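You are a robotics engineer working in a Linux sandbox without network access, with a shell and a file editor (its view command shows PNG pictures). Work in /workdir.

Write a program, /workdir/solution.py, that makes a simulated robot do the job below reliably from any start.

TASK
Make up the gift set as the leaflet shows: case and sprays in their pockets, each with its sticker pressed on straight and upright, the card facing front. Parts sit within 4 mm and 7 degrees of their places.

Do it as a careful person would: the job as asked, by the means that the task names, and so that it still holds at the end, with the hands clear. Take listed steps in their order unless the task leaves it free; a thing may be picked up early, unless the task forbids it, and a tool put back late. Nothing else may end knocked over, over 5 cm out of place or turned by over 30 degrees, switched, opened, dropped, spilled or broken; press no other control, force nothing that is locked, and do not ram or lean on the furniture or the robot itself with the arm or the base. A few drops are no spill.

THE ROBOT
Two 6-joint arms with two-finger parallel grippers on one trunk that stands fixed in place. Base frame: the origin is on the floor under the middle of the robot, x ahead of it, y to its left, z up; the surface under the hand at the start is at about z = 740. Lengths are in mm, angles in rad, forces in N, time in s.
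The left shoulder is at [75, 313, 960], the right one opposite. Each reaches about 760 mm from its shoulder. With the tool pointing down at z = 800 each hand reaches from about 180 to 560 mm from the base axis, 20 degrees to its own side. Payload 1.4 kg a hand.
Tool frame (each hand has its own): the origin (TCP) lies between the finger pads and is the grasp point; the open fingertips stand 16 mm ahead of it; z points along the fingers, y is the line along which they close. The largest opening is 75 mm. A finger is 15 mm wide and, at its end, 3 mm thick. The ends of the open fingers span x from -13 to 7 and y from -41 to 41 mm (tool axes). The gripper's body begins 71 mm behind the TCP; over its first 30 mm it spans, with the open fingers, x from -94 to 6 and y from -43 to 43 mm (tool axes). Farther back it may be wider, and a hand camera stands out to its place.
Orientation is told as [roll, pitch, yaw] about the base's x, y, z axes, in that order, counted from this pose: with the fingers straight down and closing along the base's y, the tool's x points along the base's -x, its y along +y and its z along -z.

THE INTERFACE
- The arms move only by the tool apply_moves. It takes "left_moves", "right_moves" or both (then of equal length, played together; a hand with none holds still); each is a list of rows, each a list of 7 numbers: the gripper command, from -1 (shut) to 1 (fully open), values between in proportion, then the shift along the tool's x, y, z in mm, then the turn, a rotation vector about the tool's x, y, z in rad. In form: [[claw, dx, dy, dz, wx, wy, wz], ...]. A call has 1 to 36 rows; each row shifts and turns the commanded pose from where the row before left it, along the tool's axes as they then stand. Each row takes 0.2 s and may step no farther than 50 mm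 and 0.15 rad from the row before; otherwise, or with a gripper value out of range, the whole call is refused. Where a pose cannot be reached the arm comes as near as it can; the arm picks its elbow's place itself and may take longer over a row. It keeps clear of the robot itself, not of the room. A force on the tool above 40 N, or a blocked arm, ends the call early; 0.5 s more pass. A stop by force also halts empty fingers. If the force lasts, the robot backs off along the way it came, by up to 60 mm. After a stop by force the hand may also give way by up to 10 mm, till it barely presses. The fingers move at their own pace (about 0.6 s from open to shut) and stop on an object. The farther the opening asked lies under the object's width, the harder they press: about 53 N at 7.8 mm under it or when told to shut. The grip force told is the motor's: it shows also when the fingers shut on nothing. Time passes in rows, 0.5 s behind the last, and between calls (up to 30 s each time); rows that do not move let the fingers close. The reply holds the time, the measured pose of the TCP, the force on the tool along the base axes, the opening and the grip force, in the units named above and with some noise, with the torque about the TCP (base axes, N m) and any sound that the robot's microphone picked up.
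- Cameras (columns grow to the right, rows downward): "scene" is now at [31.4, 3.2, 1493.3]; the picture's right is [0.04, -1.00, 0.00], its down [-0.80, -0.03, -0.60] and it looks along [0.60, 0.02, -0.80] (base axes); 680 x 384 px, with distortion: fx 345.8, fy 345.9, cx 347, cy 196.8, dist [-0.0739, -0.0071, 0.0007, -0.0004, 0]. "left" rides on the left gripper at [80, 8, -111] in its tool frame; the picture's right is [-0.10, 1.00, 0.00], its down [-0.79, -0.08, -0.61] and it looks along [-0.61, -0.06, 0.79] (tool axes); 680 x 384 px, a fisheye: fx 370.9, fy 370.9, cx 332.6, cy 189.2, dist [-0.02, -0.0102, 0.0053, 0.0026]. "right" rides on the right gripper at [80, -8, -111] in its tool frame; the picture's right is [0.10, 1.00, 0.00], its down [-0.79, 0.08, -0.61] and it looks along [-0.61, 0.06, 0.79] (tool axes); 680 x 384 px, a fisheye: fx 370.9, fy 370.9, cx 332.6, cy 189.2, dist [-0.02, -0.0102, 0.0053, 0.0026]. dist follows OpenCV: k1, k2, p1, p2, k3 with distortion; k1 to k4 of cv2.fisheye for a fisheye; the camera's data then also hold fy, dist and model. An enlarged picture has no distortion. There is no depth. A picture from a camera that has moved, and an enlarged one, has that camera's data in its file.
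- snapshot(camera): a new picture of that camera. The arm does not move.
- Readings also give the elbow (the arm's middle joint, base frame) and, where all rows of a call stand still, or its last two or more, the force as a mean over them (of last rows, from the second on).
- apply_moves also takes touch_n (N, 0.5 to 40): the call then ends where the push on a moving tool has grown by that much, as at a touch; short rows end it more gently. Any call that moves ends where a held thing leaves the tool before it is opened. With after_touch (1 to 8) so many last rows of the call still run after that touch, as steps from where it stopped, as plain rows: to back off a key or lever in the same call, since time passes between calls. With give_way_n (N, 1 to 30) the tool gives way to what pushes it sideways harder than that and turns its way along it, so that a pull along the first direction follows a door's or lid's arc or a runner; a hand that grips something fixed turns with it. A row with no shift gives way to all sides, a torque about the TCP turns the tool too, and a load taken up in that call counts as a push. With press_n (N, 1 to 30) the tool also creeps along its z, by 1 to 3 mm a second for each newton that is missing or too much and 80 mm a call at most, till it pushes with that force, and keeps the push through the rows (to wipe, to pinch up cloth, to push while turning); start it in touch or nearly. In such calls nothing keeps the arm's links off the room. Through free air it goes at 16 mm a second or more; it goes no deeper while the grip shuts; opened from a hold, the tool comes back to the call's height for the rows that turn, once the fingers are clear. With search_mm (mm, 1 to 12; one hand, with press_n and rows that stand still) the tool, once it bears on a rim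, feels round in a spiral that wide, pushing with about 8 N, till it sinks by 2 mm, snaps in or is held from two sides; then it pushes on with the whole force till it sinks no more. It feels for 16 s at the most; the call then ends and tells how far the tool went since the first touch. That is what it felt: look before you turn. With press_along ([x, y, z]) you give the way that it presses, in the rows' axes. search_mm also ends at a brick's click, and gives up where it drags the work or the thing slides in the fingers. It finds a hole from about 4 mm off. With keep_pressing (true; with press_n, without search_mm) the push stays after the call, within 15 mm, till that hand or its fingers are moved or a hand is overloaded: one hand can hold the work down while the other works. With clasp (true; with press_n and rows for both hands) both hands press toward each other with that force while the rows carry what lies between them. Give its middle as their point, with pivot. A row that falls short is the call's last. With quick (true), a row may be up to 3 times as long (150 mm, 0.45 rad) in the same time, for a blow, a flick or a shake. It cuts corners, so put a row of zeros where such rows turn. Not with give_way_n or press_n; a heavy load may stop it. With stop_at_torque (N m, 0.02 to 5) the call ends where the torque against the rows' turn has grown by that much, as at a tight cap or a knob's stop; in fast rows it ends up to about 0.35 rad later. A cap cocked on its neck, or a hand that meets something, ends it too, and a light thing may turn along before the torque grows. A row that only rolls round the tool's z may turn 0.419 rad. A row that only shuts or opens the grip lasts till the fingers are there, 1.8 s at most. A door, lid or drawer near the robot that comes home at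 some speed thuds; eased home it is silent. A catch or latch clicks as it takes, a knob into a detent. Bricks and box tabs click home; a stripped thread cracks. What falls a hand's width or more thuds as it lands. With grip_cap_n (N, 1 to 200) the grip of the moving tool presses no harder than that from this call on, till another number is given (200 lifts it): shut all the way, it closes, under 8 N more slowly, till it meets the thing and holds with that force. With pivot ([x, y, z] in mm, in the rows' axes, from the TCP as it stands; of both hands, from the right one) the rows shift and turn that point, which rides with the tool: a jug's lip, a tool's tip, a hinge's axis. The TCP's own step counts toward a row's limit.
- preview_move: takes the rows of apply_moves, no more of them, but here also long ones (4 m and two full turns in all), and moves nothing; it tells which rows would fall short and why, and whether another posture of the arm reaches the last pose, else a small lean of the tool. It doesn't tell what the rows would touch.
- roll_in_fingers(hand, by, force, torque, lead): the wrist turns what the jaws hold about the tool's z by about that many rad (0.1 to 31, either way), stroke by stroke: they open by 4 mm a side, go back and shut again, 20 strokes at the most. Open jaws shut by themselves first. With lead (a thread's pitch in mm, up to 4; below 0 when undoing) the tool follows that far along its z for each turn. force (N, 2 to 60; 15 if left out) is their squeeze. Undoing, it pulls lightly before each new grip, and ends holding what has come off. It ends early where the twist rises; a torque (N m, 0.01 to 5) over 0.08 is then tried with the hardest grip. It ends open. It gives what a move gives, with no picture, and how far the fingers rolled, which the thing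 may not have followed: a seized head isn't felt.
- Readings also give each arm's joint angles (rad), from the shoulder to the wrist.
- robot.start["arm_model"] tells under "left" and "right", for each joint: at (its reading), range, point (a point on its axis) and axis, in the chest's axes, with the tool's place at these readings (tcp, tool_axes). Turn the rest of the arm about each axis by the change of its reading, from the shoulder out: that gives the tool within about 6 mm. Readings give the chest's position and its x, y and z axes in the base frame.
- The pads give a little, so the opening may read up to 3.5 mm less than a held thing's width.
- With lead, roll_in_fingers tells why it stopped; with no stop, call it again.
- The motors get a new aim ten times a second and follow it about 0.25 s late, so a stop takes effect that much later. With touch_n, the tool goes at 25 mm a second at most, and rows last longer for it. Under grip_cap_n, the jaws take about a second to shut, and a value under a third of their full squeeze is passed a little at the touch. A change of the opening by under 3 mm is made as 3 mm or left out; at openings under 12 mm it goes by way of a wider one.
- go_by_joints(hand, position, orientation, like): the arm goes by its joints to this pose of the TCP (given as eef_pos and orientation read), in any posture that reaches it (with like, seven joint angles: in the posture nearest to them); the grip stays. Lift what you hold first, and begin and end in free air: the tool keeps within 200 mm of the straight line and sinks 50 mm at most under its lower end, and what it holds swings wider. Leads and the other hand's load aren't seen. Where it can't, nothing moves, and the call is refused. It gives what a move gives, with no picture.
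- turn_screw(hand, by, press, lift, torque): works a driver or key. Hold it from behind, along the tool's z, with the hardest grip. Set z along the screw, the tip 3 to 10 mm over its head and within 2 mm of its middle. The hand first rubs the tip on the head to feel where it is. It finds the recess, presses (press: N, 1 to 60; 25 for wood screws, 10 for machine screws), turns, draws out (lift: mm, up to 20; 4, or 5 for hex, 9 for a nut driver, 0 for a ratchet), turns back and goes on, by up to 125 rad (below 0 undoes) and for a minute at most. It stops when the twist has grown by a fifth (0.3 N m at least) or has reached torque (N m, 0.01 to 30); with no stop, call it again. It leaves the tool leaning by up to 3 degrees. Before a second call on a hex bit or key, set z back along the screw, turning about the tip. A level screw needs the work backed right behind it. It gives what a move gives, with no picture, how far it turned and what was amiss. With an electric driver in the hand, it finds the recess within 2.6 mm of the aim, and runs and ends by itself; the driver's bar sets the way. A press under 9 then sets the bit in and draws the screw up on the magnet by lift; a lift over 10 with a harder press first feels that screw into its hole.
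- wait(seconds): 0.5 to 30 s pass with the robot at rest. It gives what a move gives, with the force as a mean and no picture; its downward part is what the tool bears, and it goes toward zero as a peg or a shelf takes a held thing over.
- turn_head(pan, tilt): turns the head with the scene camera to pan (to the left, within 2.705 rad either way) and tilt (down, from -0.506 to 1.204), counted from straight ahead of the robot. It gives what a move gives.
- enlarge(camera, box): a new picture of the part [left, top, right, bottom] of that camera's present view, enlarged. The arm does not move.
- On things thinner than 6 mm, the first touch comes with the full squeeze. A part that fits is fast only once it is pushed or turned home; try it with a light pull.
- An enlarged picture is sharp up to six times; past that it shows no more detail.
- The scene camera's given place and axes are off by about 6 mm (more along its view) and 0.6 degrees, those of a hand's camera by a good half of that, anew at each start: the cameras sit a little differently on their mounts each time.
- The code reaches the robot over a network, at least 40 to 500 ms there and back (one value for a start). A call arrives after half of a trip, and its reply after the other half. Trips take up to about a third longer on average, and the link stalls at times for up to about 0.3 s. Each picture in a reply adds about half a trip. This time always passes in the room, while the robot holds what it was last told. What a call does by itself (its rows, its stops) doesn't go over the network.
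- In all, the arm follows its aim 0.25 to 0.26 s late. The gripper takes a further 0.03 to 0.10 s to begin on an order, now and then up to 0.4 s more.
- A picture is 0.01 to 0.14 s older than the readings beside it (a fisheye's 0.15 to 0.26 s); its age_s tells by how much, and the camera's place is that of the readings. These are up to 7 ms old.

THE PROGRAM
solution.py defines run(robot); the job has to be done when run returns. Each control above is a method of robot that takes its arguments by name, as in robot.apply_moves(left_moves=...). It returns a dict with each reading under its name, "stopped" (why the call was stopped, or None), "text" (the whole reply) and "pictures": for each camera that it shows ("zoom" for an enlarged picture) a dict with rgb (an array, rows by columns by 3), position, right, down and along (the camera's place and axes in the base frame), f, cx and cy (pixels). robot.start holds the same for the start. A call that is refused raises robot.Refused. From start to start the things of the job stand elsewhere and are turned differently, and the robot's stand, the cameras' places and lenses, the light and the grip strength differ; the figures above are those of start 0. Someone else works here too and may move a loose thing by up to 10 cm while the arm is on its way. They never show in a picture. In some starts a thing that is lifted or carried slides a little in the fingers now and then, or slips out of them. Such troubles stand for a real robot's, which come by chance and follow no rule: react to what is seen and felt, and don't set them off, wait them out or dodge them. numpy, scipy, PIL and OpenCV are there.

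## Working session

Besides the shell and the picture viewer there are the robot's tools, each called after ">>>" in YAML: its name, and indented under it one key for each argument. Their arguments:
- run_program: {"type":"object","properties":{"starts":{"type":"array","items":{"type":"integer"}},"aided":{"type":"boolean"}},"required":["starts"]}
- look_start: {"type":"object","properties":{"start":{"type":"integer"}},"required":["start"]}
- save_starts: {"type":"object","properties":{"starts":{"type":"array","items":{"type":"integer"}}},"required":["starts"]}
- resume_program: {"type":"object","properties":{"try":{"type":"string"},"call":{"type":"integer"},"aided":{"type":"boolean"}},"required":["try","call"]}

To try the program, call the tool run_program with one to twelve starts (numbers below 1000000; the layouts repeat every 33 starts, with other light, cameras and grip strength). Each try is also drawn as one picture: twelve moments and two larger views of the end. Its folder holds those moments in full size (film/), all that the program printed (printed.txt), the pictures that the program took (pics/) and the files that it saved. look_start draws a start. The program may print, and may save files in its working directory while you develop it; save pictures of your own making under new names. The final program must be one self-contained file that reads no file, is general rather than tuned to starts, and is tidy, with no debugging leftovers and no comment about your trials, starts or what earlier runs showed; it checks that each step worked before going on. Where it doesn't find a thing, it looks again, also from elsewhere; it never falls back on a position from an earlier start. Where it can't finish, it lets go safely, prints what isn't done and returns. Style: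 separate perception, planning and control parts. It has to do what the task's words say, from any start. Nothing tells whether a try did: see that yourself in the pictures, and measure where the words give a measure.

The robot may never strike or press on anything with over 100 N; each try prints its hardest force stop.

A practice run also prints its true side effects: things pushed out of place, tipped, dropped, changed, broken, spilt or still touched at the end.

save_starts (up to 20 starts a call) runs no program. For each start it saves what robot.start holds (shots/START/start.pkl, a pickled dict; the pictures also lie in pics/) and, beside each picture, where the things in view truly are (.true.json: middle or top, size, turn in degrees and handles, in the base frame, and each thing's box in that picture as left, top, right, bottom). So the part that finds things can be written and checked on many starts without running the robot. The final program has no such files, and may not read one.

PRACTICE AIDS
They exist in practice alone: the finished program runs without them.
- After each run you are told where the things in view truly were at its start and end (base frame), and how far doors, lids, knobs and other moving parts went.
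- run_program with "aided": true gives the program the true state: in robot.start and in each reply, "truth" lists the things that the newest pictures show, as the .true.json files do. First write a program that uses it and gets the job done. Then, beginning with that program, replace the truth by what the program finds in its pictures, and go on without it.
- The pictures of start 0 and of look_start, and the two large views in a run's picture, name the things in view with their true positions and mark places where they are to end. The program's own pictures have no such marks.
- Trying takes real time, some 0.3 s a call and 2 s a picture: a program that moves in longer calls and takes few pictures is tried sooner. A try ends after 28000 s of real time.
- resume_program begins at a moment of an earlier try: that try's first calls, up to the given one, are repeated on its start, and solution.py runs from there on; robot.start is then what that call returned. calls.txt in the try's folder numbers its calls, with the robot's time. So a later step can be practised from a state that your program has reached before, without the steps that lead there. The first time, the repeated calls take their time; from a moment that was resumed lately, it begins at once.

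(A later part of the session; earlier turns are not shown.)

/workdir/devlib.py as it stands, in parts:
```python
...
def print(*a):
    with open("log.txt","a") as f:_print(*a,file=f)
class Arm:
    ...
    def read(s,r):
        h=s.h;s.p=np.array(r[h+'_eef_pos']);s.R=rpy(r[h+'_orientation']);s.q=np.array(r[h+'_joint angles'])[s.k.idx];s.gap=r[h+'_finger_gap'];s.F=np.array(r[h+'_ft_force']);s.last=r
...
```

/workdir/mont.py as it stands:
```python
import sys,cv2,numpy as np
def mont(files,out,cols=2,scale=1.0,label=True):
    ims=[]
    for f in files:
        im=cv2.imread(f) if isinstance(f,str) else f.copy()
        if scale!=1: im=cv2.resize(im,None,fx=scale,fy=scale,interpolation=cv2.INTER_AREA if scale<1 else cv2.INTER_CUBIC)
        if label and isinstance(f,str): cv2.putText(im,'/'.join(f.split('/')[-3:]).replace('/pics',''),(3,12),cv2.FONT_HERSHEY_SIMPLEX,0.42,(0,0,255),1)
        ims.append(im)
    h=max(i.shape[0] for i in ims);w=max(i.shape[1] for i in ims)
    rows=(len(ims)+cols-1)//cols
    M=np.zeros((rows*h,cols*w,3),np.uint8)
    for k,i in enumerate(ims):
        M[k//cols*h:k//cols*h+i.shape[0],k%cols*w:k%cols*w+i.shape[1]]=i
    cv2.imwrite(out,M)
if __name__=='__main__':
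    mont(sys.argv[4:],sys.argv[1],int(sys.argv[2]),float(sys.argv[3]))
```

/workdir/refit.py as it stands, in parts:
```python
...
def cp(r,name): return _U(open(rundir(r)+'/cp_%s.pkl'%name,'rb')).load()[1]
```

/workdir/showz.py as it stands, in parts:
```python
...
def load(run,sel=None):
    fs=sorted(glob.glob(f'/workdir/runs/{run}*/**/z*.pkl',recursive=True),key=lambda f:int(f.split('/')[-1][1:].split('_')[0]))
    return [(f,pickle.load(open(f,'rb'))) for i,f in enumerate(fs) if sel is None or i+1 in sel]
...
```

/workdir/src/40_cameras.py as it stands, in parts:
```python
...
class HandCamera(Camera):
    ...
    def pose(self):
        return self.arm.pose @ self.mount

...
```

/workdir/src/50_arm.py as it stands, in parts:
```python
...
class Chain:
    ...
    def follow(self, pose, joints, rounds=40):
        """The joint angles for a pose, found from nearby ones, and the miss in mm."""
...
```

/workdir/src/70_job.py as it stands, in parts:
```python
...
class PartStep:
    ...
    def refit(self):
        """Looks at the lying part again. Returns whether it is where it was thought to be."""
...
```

```bash
cd /workdir && cat src/70_job.py src/90_run.py && cat clog.sh lg.sh
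```

```text
# ---------------------------------------------------------------------------
# Control: the two hands at work
# ---------------------------------------------------------------------------

def attempt(action, recovery, tries):
    """Does something, and after a trouble recovers and does it again."""
    for left in reversed(range(tries)):
        try:
            return action()
        except Trouble:
            if not left:
                raise
            recovery()


class Workplace:
    """The arms, the cameras and the scene, with the moves that all steps use."""

    def __init__(self, robot):
        self.left, self.right = Arm(robot, "left"), Arm(robot, "right")
        self.cameras = {arm: HandCamera(robot, arm) for arm in (self.left, self.right)}
        self.head = HeadCamera(robot)
        self.scene = Scene(self.head)

    def prepare(self):
        """Clears the view, finds the things and calibrates both hands on the box."""
        for arm, camera in self.cameras.items():
            arm.go_by_joints(arm.chain.solve(rest_pose(arm)))
            arm.grip(FULL_OPENING)
            if not camera.find_mount():
                arm.swing(shifted(rest_pose(arm), [60, -60 * arm.sign, -30]))
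                camera.find_mount()
        self.find_box()
        for part in PARTS:
            self.scene.search_part(part, self.head)
        for sticker in STICKERS:
            self.scene.search_sticker(sticker, self.head)
        self.scene.search_card(self.head)
        for arm in self.cameras:
            self.calibrate(arm)
            self.rest(arm)

    def find_box(self):
        for pan, tilt in [(0.0, 0.95), (0.3, 0.85), (-0.3, 0.85), (0.0, 1.1)]:
            self.head.turn(pan, tilt)
            if self.scene.find_box():
                return
        raise Trouble("the gift box was not found")

    def calibrate(self, arm):
        sightings = 0
        for x, y, z, yaw, pitch in [(-100, 55, 128, -20, 5), (-60, 35, 98, 0, 25), (-90, 0, 130, 25, 15), (-80, 60, 140, -50, 20)]:
            self.travel(arm, self.scene.box @ hand_pose([x, y * arm.sign, z], yaw * arm.sign, pitch))
            sightings += self.sight_box(arm)
            if sightings == 3:
                break
        if not sightings:
            raise Trouble(f"the {arm.side} hand's camera does not see the gift box")

    def sight_box(self, arm):
        return self.scene.sight_box(self.cameras[arm], self.look(self.cameras[arm], self.scene.box_outline(), 10))

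    def watch_from_side(self):
        """Places the right hand so that its camera sees what the left one does over the box."""
        if self.right.miss(watching_pose(self.scene), (15, 15, 15)) > 5:
            self.travel(self.right, watching_pose(self.scene))
            self.right.grip(FULL_OPENING)
            self.sight_box(self.right)
            self.sight_box(self.right)

    def look(self, camera, points, margin=15.0):
        """A picture in which the hands and the parts that are in the way are marked."""
        view = camera.look(points, margin)
        self.scene.hide_nearer(view, np.mean(points, 0))
        for arm in self.cameras:
            if self.cameras[arm] is not camera:
                for body in hand_bodies(arm.gap):
                    view.hide(transform(arm.pose, body))
        return view

    def side_view(self, points, margin=15.0):
        return self.look(self.cameras[self.right], points, margin)

    def survey(self):
        """Clears the head's view and sets its camera right by the box."""
        for arm in self.cameras:
            self.rest(arm)
        if not self.scene.align_head():
            self.find_box()

    def other(self, arm):
        return self.right if arm is self.left else self.left

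    def travel(self, arm, goal, but=None, load=np.empty((0, 3)), speed=25.0):
        """Swings an arm to a pose on a clear way."""
        obstacles = Obstacles(self.scene, but).with_hand(self.other(arm).pose, self.other(arm).gap)
        for pose in plan_route(arm, goal, obstacles, load):
            arm.swing(pose, speed)

    def rest(self, arm):
        if norm(arm.pose[:3, 3] - rest_pose(arm)[:3, 3]) > 30:
            self.travel(arm, rest_pose(arm))

    def back_off(self, arm, distance=45.0):
        """Draws a hand back along its fingers."""
        arm.move(arm.pose @ make_pose([0, 0, -distance]))

    def draw_back(self):
        """Draws both hands away from the work."""
        for arm in (self.right, self.left):
            if norm(arm.pose[:3, 3] - rest_pose(arm)[:3, 3]) > 30:
                self.back_off(arm, 30)

    def search(self, search, what, viewpoints):
        """Runs a search with the head's camera, and then with a hand's from several places."""
        for arm in self.cameras:
            self.rest(arm)
        if search(self.head):
            return
        for x, y in viewpoints:
            arm = self.left if y >= 0 else self.right
            middle = transform(self.scene.box, [x, y, 0])
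            self.rest(self.other(arm))
            self.travel(arm, hand_pose([min(middle[0] - 40, 450), middle[1], 930], 0, 15))
            if search(self.cameras[arm], middle + cuboid((-130, -130, 0), (130, 130, 0))):
                return
        raise Trouble(f"the {what} was not found")


class PartStep:
    """Puts a part into its pocket with the left hand."""

    def __init__(self, workplace, part):
        self.workplace, self.part = workplace, part
        self.scene, self.arm = workplace.scene, workplace.left
        self.camera = workplace.cameras[self.arm]
        self.aim = f"the {part.name} in its pocket"
        self.held = self.origin = None

    @property
    def place(self):
        return self.scene.places[self.part.name]

    def do(self):
        trouble = Trouble(f"the {self.part.name} does not go into its pocket")
        for _ in range(8):
            if self.part.name not in self.scene.places:
                self.workplace.search(partial(self.scene.search_part, self.part), self.part.name,
                                      [(0, 280), (0, 0), (0, 420), (-150, 200)])
            if self.scene.is_seated(self.part):
                return
            try:
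                self.workplace.watch_from_side()
                transfer = self.approach()
                self.pick(transfer)
                self.put(transfer.goal)
                self.check(transfer)
            except Trouble as error:
                trouble = error
                self.recover()
        if not self.scene.is_seated(self.part):
            raise trouble

    def is_done(self):
        return self.scene.confirm_seated(self.part)

    def give_up(self):
        if self.held is not None:
            self.recover()

    def refit(self):
        """Looks at the lying part again. Returns whether it is where it was thought to be."""
        before = self.place
        views = [self.camera.look(self.scene.outline(self.part), 12)]
        if self.scene.over_box(before):
            views.append(self.workplace.side_view(self.scene.outline(self.part)))
        if not self.scene.accept(self.part, self.scene.fit_part(self.part, views, before)):
            area = before[:3, 3] + cuboid((-150, -150, 0), (150, 150, 0))
            if not self.scene.search_part(self.part, self.camera, area):
                raise Trouble(f"the {self.part.name} is no longer where it was")
        twist = difference(self.place, before)
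        return norm(twist[:3]) < 12 and norm(twist[3:]) < rad(8)

    def approach(self):
        """Brings the open fingers around the part, following it if it is moved. Returns the plan."""
        for _ in range(4):
            transfer = plan_transfer(self.arm, self.scene, self.part)
            self.workplace.travel(self.arm, self.place @ transfer.grasp @ HOVER)
            self.arm.grip(transfer.opening)
            if not self.refit():
                continue
            self.arm.move(self.place @ transfer.grasp @ CLOSE_BY)
            if self.refit():
                self.arm.move(self.place @ transfer.grasp, 8.0)
                if self.arm.settle(self.place @ transfer.grasp, (2.5, 2.0, 1.5), 4) or \
                        self.arm.miss(self.place @ transfer.grasp, (4.0, 3.0, 3.0)) < 1.5:
                    return transfer
            self.workplace.back_off(self.arm)
        raise Trouble(f"the fingers do not get around the {self.part.name}")

    def is_gripped(self):
        return abs(self.arm.gap - self.part.size[1] + 1) < 4

    def pick(self, transfer):
        self.arm.grip(0)
        if not self.is_gripped():
            raise Trouble(f"the fingers missed the {self.part.name}")
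        self.origin = self.arm.pose
        self.held = inverse(transfer.grasp)
        self.held[[0, 2], 3] = (inverse(self.arm.pose) @ self.place)[[0, 2], 3]
        del self.scene.places[self.part.name]
        self.arm.move(shifted(self.arm.pose, [0, 0, 40]), 8.0)
        self.look_at_load()

    def look_at_load(self, with_box=False):
        """Finds how the part sits in the fingers now, and, over the box, how the hand stands."""
        outline = self.scene.outline(self.part, self.arm.pose @ self.held)
        views = [self.camera.look(outline, 45 if with_box else 15)]
        if with_box:
            self.scene.sight_box(self.camera, views[0], outline)
            views.append(self.workplace.side_view(outline))
        for shift, turn in [(3.0, 4.0), (10.0, 15.0)]:
            freedom = freedom_of((shift, 0.7, shift), (0.7, turn, 0.7), self.arm.pose[:3, :3])
            fit = fit_outline(views, self.part.pieces, self.arm.pose @ self.held, freedom)
            if trusted(fit, 0.5) and self.is_gripped():
                self.held = inverse(self.arm.pose) @ fit.pose
                return
        raise Trouble(f"the {self.part.name} is not seen in the fingers")

    def tool_for(self, goal, height):
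        return shifted(goal, [0, 0, height]) @ inverse(self.held)

    def put(self, goal):
        """Sets the part down, and lets go once it is all the way down."""
        in_box = self.scene.ground(goal[:3, 3]) == BOX_Z
        rim = self.part.depth if in_box else 0.0
        load = transform(self.held, part_points(self.part))
        self.workplace.travel(self.arm, self.tool_for(goal, rim + 28), self.part, load, 18.0)
        for _ in range(4):
            self.look_at_load(in_box)
            self.arm.move(self.tool_for(goal, rim + 8), 8.0)
            self.look_at_load(in_box)
            if in_box:
                self.arm.move(self.tool_for(goal, rim + 4), 5.0)
                self.arm.settle(self.tool_for(goal, rim + 4), (1.0, 1.0, 3.0))
            self.arm.move(self.tool_for(goal, -4), 4.0)
            if self.arm.pose[2, 3] - self.tool_for(goal, 0)[2, 3] < 3.5:
                self.scene.places[self.part.name] = goal
                self.let_go()
                return
            self.arm.move(self.tool_for(goal, rim + 20), 8.0)
        raise Trouble(f"the {self.part.name} does not go down")

    def let_go(self):
        self.arm.grip(self.part.size[1] + 12)
        self.held = None
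        self.workplace.back_off(self.arm, 30)

    def check(self, transfer):
        """Looks at the part where it was put."""
        self.arm.move(transfer.goal @ transfer.grasp @ HOVER)
        self.arm.grip(FULL_OPENING)
        if self.scene.is_seated(self.part):
            self.workplace.sight_box(self.arm)
        self.refit()

    def recover(self):
        """Takes a part that is still held back to where it came from, and frees the hand."""
        if self.held is not None and self.is_gripped():
            load = transform(self.held, part_points(self.part))
            self.arm.move(shifted(self.arm.pose, [0, 0, 20]))
            self.workplace.travel(self.arm, shifted(self.origin, [0, 0, 40]), self.part, load, 18.0)
            self.arm.move(self.origin, 5.0)
        self.let_go()
        self.scene.places.pop(self.part.name, None)


# ---------------------------------------------------------------------------
# The job
# ---------------------------------------------------------------------------

def carry_out(step):
    """Does a step. If that fails, says why and frees the hands."""
    try:
        step.do()
    except Trouble as trouble:
        print(f"Gave up on '{step.aim}': {trouble}.")
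        with suppress(Trouble):
            step.give_up()


def run(robot):
    workplace = Workplace(robot)
    steps = [*(PartStep(workplace, part) for part in PARTS),
             *(StickerStep(workplace, sticker) for sticker in STICKERS),
             CardStep(workplace)]
    try:
        workplace.prepare()
        for step in steps:
            carry_out(step)
        workplace.survey()
        steps = [step for step in steps if not step.is_done()]
    except Trouble as trouble:
        print(f"Stopped: {trouble}.")
    for step in steps:
        print(f"Not done: {step.aim}.")
    if not steps:
        print("The gift set is made up.")
sh lg.sh $1 "${2:-PLAN|NUDGE|TROUBLE|END|look_at_load CARD}" 170 | sed 's/CARD true//; s/\.0\b//g; s/NUDGE//; s/ [0-9]*s\]/]/; s/ el 0.*//; s/ el 1.*//; s/ nudge//; s/,//g; s/the left arm was stopped: stopped in row . (left hand): //; s/; the commanded.*//'
# lg.sh RUN pattern
grep -E "$2" runs/$1*/log.txt | sed 's/^runs\/[0-9]*_start//; s/\/log.txt//; s/  */ /g; s/\[ /[/g' | cut -c1-${3:-170}
```

```bash
cd /workdir && cat src/00_head.py src/20_models.py src/45_scene.py
```

```text
"""Makes up the gift set: case and sprays into their pockets, stickers on, card into its slot."""

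from collections import namedtuple
from contextlib import suppress
from functools import lru_cache, partial
from itertools import combinations

import cv2
import numpy as np
from scipy.spatial.transform import Rotation

# ---------------------------------------------------------------------------
# What is known beforehand: the shapes of the gripper and of the things (mm)
# ---------------------------------------------------------------------------

FULL_OPENING = 75.0
TIP = 16.0
# Cross sections of a finger in the tool frame: z, x from, x to, thickness.
FINGER = [(16.0, -4.7, 5.0, 1.4), (11.8, -10.3, 7.8, 1.6), (-14.8, -29.1, 7.9, 6.3),
          (-50.3, -63.8, 8.6, 20.5), (-72.0, -94.0, 8.6, 23.0)]

TABLE_Z = 740.0
MAT_Z = 748.0
BOX_Z = 772.0
LINER_Z = 814.3

# The frame of the box: origin in the middle of its top, x to the back, y to the left.
BOX_SIZE = (158.0, 236.0)
POCKET_X = -12.0
SLOT_X = 63.0
SLOT_DEPTH = 19.0
MAT_MIDDLE, MAT_SIZE = (45.0, 0.0), (290.0, 780.0)

# The frame of the card: origin in the middle of its lower edge, x through it, z up.
CARD_WIDTH, CARD_HEIGHT = 160.0, 122.0
CARD_TOP = np.array([[0, -CARD_WIDTH / 2, CARD_HEIGHT], [0, CARD_WIDTH / 2, CARD_HEIGHT]])
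BAR_FLOOR_Z, BAR_TOP_Z = 750.0, 766.0


def finger_sections(gap, side):
    return [np.array([[x, side * (gap / 2 + y), z] for x in (back, front) for y in (0, thickness)])
            for z, back, front, thickness in FINGER]


def gripper_bodies(gap):
    """The gripper as convex bodies in the tool frame."""
    bodies = [cuboid((-94, -41, -90), (9, 41, -66))]
    for side in (-1, 1):
        sections = finger_sections(gap, side)
        bodies += [np.vstack(sections[:3]), np.vstack(sections[2:])]
    return bodies




def cuboid(low, high):
    return np.array([[x, y, z] for x in (low[0], high[0]) for y in (low[1], high[1]) for z in (low[2], high[2])], float)


def hand_bodies(gap):
    """The gripper with the wrist behind it and the camera on its stick."""
    return gripper_bodies(gap) + [cuboid((-65, -38, -215), (30, 38, -90)), cuboid((30, -18, -135), (102, 18, -98))]
# ---------------------------------------------------------------------------
# Perception: finding the things
# ---------------------------------------------------------------------------

WORK_LOW, WORK_HIGH = np.array([240.0, -560.0]), np.array([710.0, 620.0])
WORK_AREA = cuboid((330, -480, MAT_Z), (690, 520, MAT_Z))
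MAP_STEP = 2.0


def freedom_of(shift, turn, axes=np.eye(3)):
    """Standard deviations along three axes (mm) and about them (degrees), as twists."""
    return np.diag([*shift, *rad(turn)]) @ np.kron(np.eye(2), axes.T)


def best_match(view, feature, z, inner, outer, yaws):
    """Seen from above at height z: where a feature stands out most in a rectangle against
    a frame around it. Returns that pose and by how much it stands out."""
    grid = np.stack(np.meshgrid(*map(np.arange, WORK_LOW, WORK_HIGH, [MAP_STEP] * 2), [z], indexing="ij"), -1)[:, :, 0]
    pixels = view.project(grid)
    seen = view.shows(pixels)
    values = feature(view.colours(pixels))
    values = np.where(seen, values, np.median(values[seen]) if seen.any() else 0).astype(np.float32)
    span = np.arange(-int(norm(outer) / 2 / MAP_STEP), int(norm(outer) / 2 / MAP_STEP) + 1) * MAP_STEP
    offsets = np.stack(np.meshgrid(span, span, indexing="ij"), -1)
    best = (np.eye(4), -np.inf)
    for yaw in rad(yaws):
        local = 2 * np.abs(offsets @ rotation(Z * yaw)[:2, :2])
        inside = np.all(local <= inner, -1)
        frame = np.all(local <= outer, -1) & np.any(local > (np.array(inner) + outer) / 2, -1)
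        scores = cv2.filter2D(values, -1, (inside / inside.sum() - frame / frame.sum()).astype(np.float32))
        place = np.unravel_index(np.argmax(scores), scores.shape)
        if scores[place] > best[1]:
            best = (flat_pose(grid[place], yaw), float(scores[place]))
    return best


def trusted(fit, least_support=0.55):
    return fit.support >= least_support and fit.seen >= 0.25


class Scene:
    """Where the things are, as last seen."""

    def __init__(self, head):
        self.head = head
        self.box = None
        self.card = None
        self.places = {}

    def pocket(self, part):
        """The pose of a part that sits in its pocket."""
        return self.box @ make_pose([POCKET_X, part.pocket, part.size[2] / 2 - part.depth])

    def slot(self):
        """The pose of the card in its slot."""
        return self.box @ make_pose([SLOT_X, 0, -SLOT_DEPTH])

    def is_seated(self, part):
        if part.name not in self.places:
            return False
        twist = difference(self.places[part.name], self.pocket(part))
        return bool(np.all(np.abs(twist) < [3.0, 2.5, 3.0, rad(7), rad(3), rad(3)]))

    def covers(self, middle, size, point, margin=0.0):
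        """Whether a rectangle, given in the box's frame, lies under a point."""
        return bool(np.all(np.abs(transform(inverse(self.box), point)[:2] - middle) < np.array(size) / 2 + margin))

    def ground(self, point):
        """The height of what lies under a point."""
        if self.covers((0, 0), BOX_SIZE, point):
            return BOX_Z
        return MAT_Z if self.covers(MAT_MIDDLE, MAT_SIZE, point) else TABLE_Z

    def box_outline(self):
        return transform(self.box, BOX_PIECES[0].corners)

    def outline(self, part, pose=None):
        return transform(self.places[part.name] if pose is None else pose, cuboid(*part_blocks(part)[0]))

    def find_box(self):
        """Finds the box with the head's camera, and sets that camera right by it."""
        wide = self.head.look(WORK_AREA, 0)
        guess, contrast = best_match(wide, lambda colours: np.log(colours[..., 2] + 10), BOX_Z,
                                     (150, 228), (210, 290), np.arange(-40, 41, 5))
        view = self.head.look(transform(guess, BOX_PIECES[0].corners), 25)
        fit = fit_outline([view], BOX_PIECES, guess, freedom_of((8, 8, 8), (0.7, 0.7, 3)))
        if contrast < 0.25 or not trusted(fit, 0.7):
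            return False
        self.box = flat_pose([*fit.pose[:2, 3], BOX_Z], yaw_of(fit.pose))
        view.pose = self.head.pose = self.box @ inverse(fit.pose) @ self.head.pose
        self.head.balance(view, self.box)
        return True

    def align_head(self):
        """Sets the head's camera right by the box, which is taken to be where it was."""
        view = self.head.look(self.box_outline(), 25)
        for part in PARTS:
            if part.name in self.places:
                view.hide(self.outline(part))
        fit = fit_outline([view], BOX_PIECES, self.box, freedom_of((2, 2, 0.3), (0.05, 0.05, 0.7)))
        if trusted(fit, 0.7):
            self.head.pose = self.box @ inverse(fit.pose) @ self.head.pose
        return trusted(fit, 0.7)

    def sight_box(self, camera, view, *in_the_way):
        """Sets a hand's calibration right by the box in one of its pictures."""
        hidden = list(view.hidden)
        for body in [*in_the_way, *(self.outline(part) for part in PARTS if part.name in self.places)]:
            view.hide(body)
        found = camera.fit_landmark(view, BOX_PIECES, self.box)
        if found:
            camera.balance(view, self.box)
        view.hidden = hidden
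        return found

    def over_box(self, pose):
        return self.covers((0, 0), BOX_SIZE, pose[:3, 3], 25)

    def hide_nearer(self, view, point):
        """Marks the parts that lie between the camera and a point as being in the way."""
        for part in PARTS:
            if part.name in self.places:
                if norm(self.places[part.name][:2, 3] - view.eye[:2]) < norm(point[:2] - view.eye[:2]) - 25:
                    view.hide(self.outline(part))

    def fit_part(self, part, views, pose, shift=5.0, turn=5.0):
        """Fits a lying part. On the box it may lie at any height and askew."""
        if self.over_box(pose):
            return fit_outline(views, part.pieces, pose, freedom_of((shift, shift, 4), (2, 4, turn)), floor=BOX_Z + 1)
        return fit_outline(views, part.pieces, pose, freedom_of((shift, shift, 2), (1, 1.5, turn)))

    def confirm_seated(self, part):
        """Looks with the head's camera whether a part sits in its pocket, and where exactly."""
        view = self.head.look(self.outline(part, self.pocket(part)), 20)
        fit = fit_outline([view], part.pieces, self.pocket(part), freedom_of((2, 1.5, 0.3), (0.5, 0.3, 1.5)), floor=BOX_Z + 1)
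        return self.accept(part, fit) and self.is_seated(part)

    def guess_part(self, part, view):
        """Poses to try for a part, from its colour in a picture."""
        lift, z = part.size[2] / 2, MAT_Z
        for _ in range(2):
            if part is CASE:
                pose, contrast = best_match(view, yellow, z + lift, (108, 52), (140, 84), np.arange(-90, 90, 10))
            else:
                pose, contrast = best_match(view, part.colour, z + lift, (16, 16), (56, 56), [0])
            z = self.ground(pose[:3, 3])
        if contrast < 0.3:
            return []
        if part is CASE:
            return [pose]
        return [flat_pose(pose[:3, 3], yaw) @ make_pose([-23, 0, 0]) for yaw in rad(np.arange(0, 360, 24))]

    def search_part(self, part, camera, area=WORK_AREA):
        """Searches an area for a part. Returns whether it was found."""
        self.places.pop(part.name, None)
        wide = camera.look(area, 0)
        guesses = self.guess_part(part, wide)
        if not guesses:
            return False
        view = camera.look(np.vstack([self.outline(part, guess) for guess in guesses]), 15)
        fit = max((self.fit_part(part, [view], guess, 5.0, 10.0) for guess in guesses), key=lambda fit: fit.support)
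        return self.accept(part, self.fit_part(part, [view], self.levelled(part, fit.pose), 3.0, 3.0))

    def levelled(self, part, pose):
        """The pose of a part that lies flat at this place, unless it is on the box."""
        if self.over_box(pose):
            return pose
        middle = transform(pose, [part.balance, 0, 0])
        return flat_pose([*pose[:2, 3], self.ground(middle) + part.size[2] / 2], yaw_of(pose))

    def accept(self, part, fit):
        if trusted(fit):
            self.places[part.name] = fit.pose
        return trusted(fit)

    def search_sticker(self, sticker, camera, area=WORK_AREA):
        """Searches an area for a sticker on the peel block. Returns whether it was found."""
        inner = np.array(sticker.size) - 4
        guess, contrast = best_match(camera.look(area, 0), sticker.colour, LINER_Z, inner, inner + 24, [-15, 0, 15])
        if contrast < 0.2:
            return False
        view = camera.look(transform(guess, sticker.pieces[0].corners), 25)
        return self.accept(sticker, fit_outline([view], sticker.pieces, guess, freedom_of((4, 4, 0.3), (0.2, 0.2, 8)), 1.0))

    def sticker_place(self, sticker):
        """The pose of a sticker that is on its part."""
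        part = self.places[sticker.part.name]
        return flat_pose(part[:3, 3], yaw_of(part)) @ make_pose([sticker.middle, 0, sticker.part.size[2] / 2])

    def fit_laid_sticker(self, sticker, views):
        """By how much a sticker on its part is off its place, or None if it is not seen there."""
        place = self.sticker_place(sticker)
        for spread in (1.0, 3.0):
            fit = fit_outline(views, sticker.pieces, place, freedom_of((3 * spread, 3 * spread, 0.5), (0.5, 1, 4 * spread)), 1.0)
            if trusted(fit, 0.5):
                return difference(fit.pose, place) * [1, 1, 0, 0, 0, 1]
        return None

    def fit_standing_card(self, view, pose, freedom):
        view.hide(transform(flat_pose(pose[:3, 3], yaw_of(pose)), cuboid((-14, -95, -4), (14, 95, 20))))
        return fit_outline([view], CARD_PIECES, pose, freedom)

    def search_card(self, camera, area=WORK_AREA):
        """Searches an area for the card in its stand. Returns whether it was found."""
        wide = camera.look(area + [0, 0, 50], 0)
        for part in PARTS:
            if part.name in self.places:
                wide.hide(self.outline(part))
        guess, contrast = best_match(wide, yellow, BAR_FLOOR_Z + CARD_HEIGHT - 6, (8, 150), (36, 190), np.arange(-20, 21, 4))
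        if contrast < 0.2:
            return False
        guess[2, 3] = BAR_FLOOR_Z
        view = camera.look(transform(guess, CARD_PIECES[0].corners), 20)
        fit = self.fit_standing_card(view, guess, freedom_of((6, 6, 0.3), (0.2, 3, 2)))
        if trusted(fit):
            self.card = fit.pose
        return trusted(fit)

    def card_is_in_line(self, view, rise):
        """Whether the card that was lifted by about so much is still seen in line with its stand."""
        stand = flat_pose(self.card[:3, 3], yaw_of(self.card))
        middle = transform(stand, Z * CARD_HEIGHT / 2)
        freedom = [*freedom_of((5, 5, 6), (0, 0, 0))[:3], *(turn_about(axis * rad(7), middle, stand[:3, 3]) for axis in (X, Y, Z))]
        fit = fit_outline([view], CARD_PIECES, displaced(stand, [0, 0, 0.7 * rise, 0, 0, rad(3)]), freedom, floor=BAR_TOP_Z + 6)
        return trusted(fit) and yaw_of(fit.pose) - yaw_of(stand) < rad(7)

    def card_is_in_slot(self, views):
        fit = fit_outline(views, CARD_PIECES, self.slot(), freedom_of((1, 1, 4), (1.5, 3, 0.5)), floor=BOX_Z + 1)
        off = difference(fit.pose, self.slot())
        return trusted(fit) and off[2] < 3.5 and bool(np.all(np.abs(off) < [4, 4, 6, *rad([3, 7, 3])]))
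```

```bash
cd /workdir && cat t27.py; sed -n 1,70p src/60_plan.py; sh clog.sh 057 | head -70
```

```text
exec(open('/workdir/refit.py').read())
W=cp('047_start10','orange');ch=W.left.chain
def tool(p,lean,th,flip):
    A=axes_from([0,-np.sin(rad(lean)),-np.cos(rad(lean))],X*flip)
    ax=np.cross(A[:,2],X);ax/=norm(ax)
    return tip_pose(p,rotation(ax*rad(th))@A)
def q(P):
    j=ch.solve(P);return None if j is None or ch.leeway(j)<0.06 else j
for s in(-50,0,50):
  for flip in(1,-1):
    for off in(20,50):
      out=[]
      for lean in(20,30,40,50,60):
        y=[a for a in range(6,46,1) if all((lambda j:j is not None and j[2]>0.6)(q(tool([630+20*np.sin(rad(a)),290+s+off,z],lean,a,flip))) for z in(842,868))][:1]
        e=[q(tool([563,5+s+off,z],lean,0,flip)) for z in(845,890)]
        out.append('%d: th%s el %s'%(lean,y,'-' if any(j is None for j in e) else '%.2f'%min(j[2] for j in e)))
      print(s,flip,off,' | '.join(out))
# ---------------------------------------------------------------------------
# Planning: keeping clear of things
# ---------------------------------------------------------------------------

def hand_pose(position, yaw=0.0, pitch=0.0):
    """The tool pointing down, then pitched forward and turned (degrees)."""
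    return make_pose(position, rotation(Z * rad(yaw)) @ rotation(-Y * rad(pitch)) @ TOOL_DOWN)


def rest_pose(arm):
    return hand_pose([250, 430 * arm.sign, 900])


def watching_pose(scene):
    """A pose from which the right hand's camera sees the box from the side."""
    return scene.box @ hand_pose([-45, -215, 130], 85, 45)


def fill(bodies):
    """Points all over some convex bodies."""
    points = []
    for corners in bodies:
        for first, second in combinations(corners, 2):
            points.append(np.linspace(first, second, 2 + int(norm(second - first) / 7)))
    points = np.vstack(bodies + points)
    return points[np.unique((points / [6, 3, 6]).round(), axis=0, return_index=True)[1]]


@lru_cache(maxsize=None)
def hand_points(gap):
    return fill(hand_bodies(gap))


def part_points(part):
    return fill([cuboid(*corners) for corners in part_blocks(part)])


class Obstacles:
    """The things of a scene as blocks, but for one that is being handled."""

    def __init__(self, scene, but=None):
        self.blocks = []
        self.add(np.eye(4), (0, -900, 0), (1000, 900, TABLE_Z))
        self.add(np.eye(4), (WORK_HIGH[0], -900, 0), (1000, 900, 1100))
        middle, half = np.array(MAT_MIDDLE), np.array(MAT_SIZE) / 2
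        self.add(scene.box, (*(middle - half), -50), (*(middle + half), MAT_Z - BOX_Z))
        half = np.array(BOX_SIZE) / 2
        self.add(scene.box, (*-half, -50), (*half, 0))
        for corner in half * [[1, 1], [1, -1], [-1, 1], [-1, -1]]:
            self.add(scene.box, (*(corner - 20), -50), (*(corner + 20), -7))
        for part in PARTS:
            if part is not but and part.name in scene.places:
                for low, high in part_blocks(part):
                    self.add(scene.places[part.name], low, high)
        for sticker in STICKERS:
            if sticker is not but and sticker.name in scene.places:
                near = -sticker.size[0] / 2
                self.add(scene.places[sticker.name], (near, -40, -70), (near + 90, 40, 0))
        if scene.card is not None and but != "card":
            self.add(scene.card, (-6, -CARD_WIDTH / 2, 0), (6, CARD_WIDTH / 2, CARD_HEIGHT))
            self.add(scene.card, (-14, -92, 0), (14, 92, BAR_TOP_Z - BAR_FLOOR_Z))

    def with_hand(self, pose, gap):
        for body in hand_bodies(gap):
            self.add(pose, body.min(0), body.max(0))
        return self

    def add(self, pose, low, high):
        self.blocks.append((inverse(pose @ make_pose(np.add(low, high) / 2)), np.subtract(high, low) / 2))

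10:[42] PLAN lean 31 skew 28 tip [8.6 38. 88.7]
10:[60]  grip  [626 339 811] yaw 0 tilt 5 tip [635. 375.5 834. ] gap 24 N 4.4
10:[62]  grip  [626 339 811] yaw 0 tilt 5 tip [634.9 375.5 834. ] gap 24 N 4.4
10:[64]  play  [626 339 819] yaw 0 tilt 4 tip [634.9 376.7 848.8] gap 22.8 N 4.2
10:[67]  play  [627 339 827] yaw 1 tilt 4 tip [636.4 377.4 858.1] gap 22.8 N 3.8
10:[69] TROUBLE the held thing left the tool
10:[70]  play  [643 353 824] yaw 31 tilt 19 tip [645.3 380. 876.1] gap 17.5 N 0.1
10:[73]  play  [638 352 826] yaw 36 tilt 14 tip [629.6 378.9 850. ] gap 17.5 N 0
10:[75]  grip  [645 350 824] yaw 27 tilt 11 tip [628. 377.9 851.2] gap 0.3 N 60.1
10:[77]  grip  [645 350 824] yaw 27 tilt 10 tip [628. 377.9 851.2] gap 0.3 N 59.2
10:[79]  play  [633 350 848] yaw 27 tilt 10 tip [617.5 378.2 876.1] gap 0.3 N 59.9
10:[80] look_at_load  [633 350 848] yaw 27 tilt 10 bel [634.1 350.3 846.9] [5.1 -8.9 26.2] tip in card [2. 34.9 87.2]
10:[85] look_at_load  [564 53 861] yaw 0 tilt 1 bel [564.6 53.2 860.3] [0.5 0.1 -0.5] tip in card [0.1 36.5 84.8]
10:[88] look_at_load  [564 58 843] yaw 1 tilt 1 bel [564.5 58.2 842.2] [0.3 0.2 0.1] tip in card [-1.2 34.8 86.1]
10:[91] look_at_load  [560 53 837] yaw 0 tilt 1 bel [560.2 52.5 834.8] [0.2 0.9 -0.5] tip in card [-1. 36.8 86.4]
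10:[104] END  [563 56 814] yaw 1 tilt 0
13:[42] PLAN lean 34 skew 22 tip [7.3 37.3 88.5]
13:[58]  grip  [627 289 811] yaw 0 tilt 4 tip [630.4 326.7 831.5] gap 17.7 N 3.7
13:[60]  grip  [627 289 811] yaw 0 tilt 4 tip [630.4 326.6 831.2] gap 17.7 N 3.8
13:[61] TROUBLE the left arm was stopped: stopped in row 12 (left hand): the held thing left the tool
13:[62]  play  [652 296 826] yaw 26 tilt 9 tip [641.2 330. 861.8] gap 10 N 0.4
13:[65]  play  [650 286 824] yaw 27 tilt 12 tip [624. 326.8 847.3] gap 10 N 0.1
13:[67]  grip  [648 289 820] yaw 22 tilt 13 tip [626.5 327.9 847.8] gap 0.7 N 41.8
13:[69]  grip  [647 289 821] yaw 22 tilt 12 tip [626.5 328. 847.8] gap 0.7 N 41.7
13:[71]  play  [629 287 847] yaw 21 tilt 11 tip [609.8 326.1 874.3] gap 0.7 N 42.2
13:[72] look_at_load  [629 287 847] yaw 21 tilt 11 bel [627.2 288.3 846.7] [8.4 -7.3 20.4] tip in card [0.3 45.1 82.5]
13:[76] look_at_load  [564 4 855] yaw 0 tilt 1 bel [563.7 4.9 854. ] [0.9 0.4 0.2] tip in card [-1.2 46.1 83.7]
13:[79] look_at_load  [565 8 843] yaw 1 tilt 1 bel [564. 8.4 842.2] [0.5 0.1 0.6] tip in card [-2.1 44.2 83.2]
13:[82] look_at_load  [561 3 835] yaw 0 tilt 1 bel [561. 3.2 834.9] [0.1 0.2 0. ] tip in card [-1.1 46.1 83. ]
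13:[91] END  [562 4 814] yaw 0 tilt 0
14:[42] PLAN lean 31 skew 28 tip [8.6 38. 88.7]
14:[60]  grip  [626 340 811] yaw 0 tilt 5 tip [631. 374.3 831.3] gap 25.2 N 7.2
14:[62]  grip  [625 339 811] yaw 0 tilt 5 tip [630.8 374. 831.2] gap 25.2 N 5.9
14:[64]  play  [627 339 825] yaw 1 tilt 3 tip [632.6 377.6 850.4] gap 24.6 N 3
14:[66] TROUBLE the held thing left the tool
14:[67]  play  [644 357 765] yaw 13 tilt 108 tip [643.7 380.6 870.6] gap 18 N 0.1
14:[70]  play  [644 357 765] yaw 13 tilt 108 tip [624.5 378. 845.5] gap 18 N 0.1
14:[72]  grip  [644 357 765] yaw 13 tilt 108 tip [623.5 377.6 843.9] gap 0 N 0
14:[74]  grip  [644 357 765] yaw 13 tilt 108 tip [623.5 377.6 843.9] gap 0 N 0
14:[76]  play  [644 357 765] yaw 13 tilt 108 tip [613.9 377.4 874.3] gap 0 N 0
14:[77] TROUBLE the card is not seen in the fingers
14:[91] TROUBLE the card was not found
14:[103] TROUBLE the card was not found
14:[105] END  [644 357 765] yaw 13 tilt 108
5:[42] PLAN lean 40 skew 20 tip [7.5 37.2 88.5]
5:[59]  grip  [630 239 811] yaw 0 tilt 0 tip [632.6 276.6 836.5] gap 18 N 5.7
5:[61]  grip  [630 239 811] yaw 0 tilt 0 tip [632.6 276.5 836.5] gap 18 N 6.3
5:[63]  play  [629 239 823] yaw 0 tilt 2 tip [630.1 275.8 851.9] gap 15.8 N 4
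5:[66]  play  [630 239 827] yaw 2 tilt 3 tip [631.1 276.9 857.2] gap 16.2 N 5.4
5:[68] TROUBLE the held thing left the tool
5:[69]  play  [642 252 826] yaw 14 tilt 9 tip [639.9 278.4 873.1] gap 11.2 N 0.1
5:[72]  play  [635 250 827] yaw 15 tilt 2 tip [623.9 279.3 848.1] gap 11.2 N 0
5:[74]  grip  [641 252 828] yaw 19 tilt 7 tip [624.3 279.8 849.2] gap 0.7 N 23.4
5:[76]  grip  [641 252 828] yaw 19 tilt 7 tip [624.1 279.9 848.7] gap 0.7 N 23.6
5:[78]  play  [629 250 852] yaw 19 tilt 5 tip [613.5 277.2 874.3] gap 0.7 N 23.4
5:[79] look_at_load  [629 250 852] yaw 19 tilt 5 bel [626.8 250.6 852.6] [-0.2 -5.6 19.5] tip in card [-1.6 29.5 83.1]
5:[84] look_at_load  [562 -45 858] yaw 0 tilt 1 bel [562.1 -44.3 857.4] [0.7 0.6 -0.3] tip in card [-1.6 28.9 84.5]
5:[87] look_at_load  [562 -46 841] yaw 0 tilt 1 bel [562.7 -45.3 840. ] [0. 0.5 0.2] tip in card [-2.5 30. 84. ]
5:[90] look_at_load  [563 -44 835] yaw 0 tilt 1 bel [563. -43.8 833.7] [0.6 0.3 0.3] tip in card [-1.9 29.1 87.8]
5:[100] END  [566 -45 814] yaw 0 tilt 4
6:[45] PLAN lean 52 skew 24 tip [11.8 38.4 88.9]
6:[63]  grip  [629 239 811] yaw 0 tilt 1 tip [639. 276.7 836. ] gap 20.7 N 2.7
6:[65]  grip  [629 239 811] yaw 0 tilt 1 tip [639. 276.7 836. ] gap 20.7 N 2.8
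6:[67]  play  [626 238 817] yaw 0 tilt 4 tip [637.1 277. 847.4] gap 17.4 N 6
6:[70]  play  [627 238 819] yaw 0 tilt 4 tip [635.1 276.7 848.5] gap 17.8 N 7
6:[73]  play  [627 238 825] yaw 1 tilt 4 tip [636.5 277.4 854.8] gap 17.8 N 5.6
6:[76]  play  [627 238 827] yaw 1 tilt 5 tip [637.5 277.2 859.3] gap 17.4 N 4.2
6:[78] TROUBLE the left arm was stopped: stopped in row 10 (left hand): the held thing left the tool
6:[79]  play  [653 241 820] yaw 22 tilt 11 tip [641.4 279.3 872.4] gap 12.6 N 0.1
6:[82]  play  [649 240 819] yaw 22 tilt 14 tip [634.1 278.7 854.8] gap 12.6 N 0.1
```

```bash
cd /workdir && grep -E "STOPPED|TEXT" runs/057_start10/log.txt runs/057_start14/log.txt runs/057_start13/log.txt | cut -c1-500; sed -n 60,75p runs/057_start10/calls.txt | cut -c1-250; grep -E "^6[0-9]|^7[0-9]" runs/057_start10/moves.txt; cat > t28.py <<'E'
exec(open('/workdir/refit.py').read())
import sys
for st in (10,14,5):
    W=cp('057_start%d'%st,'card');ch=W.left.chain
    f=open('runs/057_start%d/stiff.pkl'%st,'rb')
    while True:
        try: side,cmd,j,F,T,by=pickle.load(f)
        except EOFError: break
        if side=='left' and by in('draw_out','take_up','approach','fetch','move','settle','_move2'):
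            c=ch.follow(cmd,j)[0]
            print(st,by,'j',j.round(3),'cmd-j',((c-j)*1000).round(0),'dz %.1f'%(cmd[2,3]-ch.pose(j)[2,3]),F)
E
python3 t28.py | head -50
```

```text
runs/057_start10/log.txt:[69 88s] STOPPED apply_moves stopped in row 5 (left hand): the held thing left the tool; the commanded pose is now the measured one
runs/057_start10/log.txt:[69 88s] TEXT ['stopped in row 5 (left hand): the held thing left the tool; the commanded pose is now the measured one']
runs/057_start14/log.txt:[66 92s] STOPPED apply_moves stopped in row 5 (left hand): the held thing left the tool; the commanded pose is now the measured one
runs/057_start14/log.txt:[66 92s] TEXT ['stopped in row 5 (left hand): the held thing left the tool; the commanded pose is now the measured one']
runs/057_start13/log.txt:[61 88s] STOPPED apply_moves stopped in row 12 (left hand): the held thing left the tool; the commanded pose is now the measured one
runs/057_start13/log.txt:[61 88s] TEXT ['stopped in row 12 (left hand): the held thing left the tool; the commanded pose is now the measured one']
60 78.2 s enlarge
61 79.4 s apply_moves
62 79.5 s enlarge
63 82.5 s apply_moves
64 82.6 s enlarge
65 82.8 s enlarge
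66 85.0 s apply_moves
67 85.2 s enlarge
68 85.3 s enlarge
69 87.9 s apply_moves
70 88.0 s enlarge
71 88.2 s enlarge
72 91.1 s apply_moves
73 91.2 s enlarge
74 93.5 s apply_moves
75 93.7 s enlarge
64 l draw_out to [648.5 375.7 871.8] len 24.8 err [-3.2 -0.1 -9.7] [ 0.1  1.1 -0.1]deg F [-2.  -0.6 -2.8] gap 22.8
67 l draw_out to [648.5 375.7 876.8] len 15.0 err [-1.8  0.5 -5.3] [0.2 0.9 0.1]deg F [-1.2 -0.4 -3.2] gap 22.8
73 l take_up to [638.5 375.7 861.8] len 32.1 err [1.1 2.  1.4] [ 0.3 -0.4  0. ]deg F [ 6.6  2.1 -0.4] gap 17.5
79 l take_up to [628.5 375.7 891.8] len 29.1 err [-0.8  1.5 -2.5] [-0.1  0.1 -0. ]deg F [ 6.4  2.1 -0.8] gap 0.3
10 approach j [-0.4  1.1  0.7  1.1  1.   1.6] cmd-j [  4.  14. -11.  10. -10.   7.] dz -3.3 [-1.7, 0.4, -0.3]
10 draw_out j [-0.4  1.1  0.8  0.9  1.   1.6] cmd-j [  1.   7.  -9. -14.  -6.   6.] dz 0.3 [-7.1, -3.7, 0.0]
10 draw_out j [-0.4  1.1  0.8  0.9  1.   1.6] cmd-j [  1.   7.  -8. -15.  -6.   6.] dz 0.3 [-6.2, -3.8, 0.3]
10 take_up j [-0.4  1.1  0.9  0.9  1.   1.6] cmd-j [-2. -9. -2. -3. -1. -4.] dz 5.4 [4.4, 1.2, -0.2]
10 take_up j [-0.4  1.1  0.9  0.9  1.   1.6] cmd-j [-2. -9. -2. -3. -1. -4.] dz 5.4 [3.2, 0.7, -1.0]
14 approach j [-0.4  1.1  0.7  1.1  1.   1.7] cmd-j [ 5. -1.  8. -0. -8. 11.] dz -0.9 [1.6, 0.8, 1.1]
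14 draw_out j [-0.4  1.1  0.8  1.   1.   1.7] cmd-j [ -1.  12. -10.   1.  -7.   8.] dz -2.3 [-6.0, -3.0, 0.6]
14 draw_out j [-0.4  1.1  0.8  1.   1.   1.7] cmd-j [-2. 10. -8.  1. -6. 14.] dz -2.5 [0.6, 0.2, -0.2]
14 take_up j [-0.4  1.1  0.9  0.9  1.   1.7] cmd-j [ -4. -16.  -9.  -6. -10.  -1.] dz 12.7 [-0.1, 0.1, -1.6]
14 take_up j [-0.4  1.1  0.9  0.9  1.   1.7] cmd-j [ -4. -17.  -7.  -8. -10.  -1.] dz 12.5 [1.2, -0.4, -1.5]
5 approach j [-0.2  1.1  0.8  1.1  0.8  1.7] cmd-j [  5.   7.   5. -10.  -9.  13.] dz -3.5 [-6.2, -1.3, -0.2]
5 draw_out j [-0.2  1.2  0.8  1.   0.8  1.7] cmd-j [  5.  -0.   8. -23.   4.   5.] dz -1.8 [5.4, 2.6, 1.3]
5 draw_out j [-0.2  1.2  0.8  1.   0.8  1.7] cmd-j [  5.   1.   6. -22.   4.   5.] dz -1.8 [5.0, 2.6, 1.1]
5 take_up j [-0.2  1.1  0.9  0.9  0.8  1.7] cmd-j [ -2. -19.  12. -14.  -7.   1.] dz 8.0 [-0.7, -0.4, 0.7]
5 take_up j [-0.2  1.1  0.9  0.9  0.8  1.7] cmd-j [ -2. -16.   7.  -9.  -7.  -0.] dz 7.9 [-0.4, -1.5, -0.3]
```

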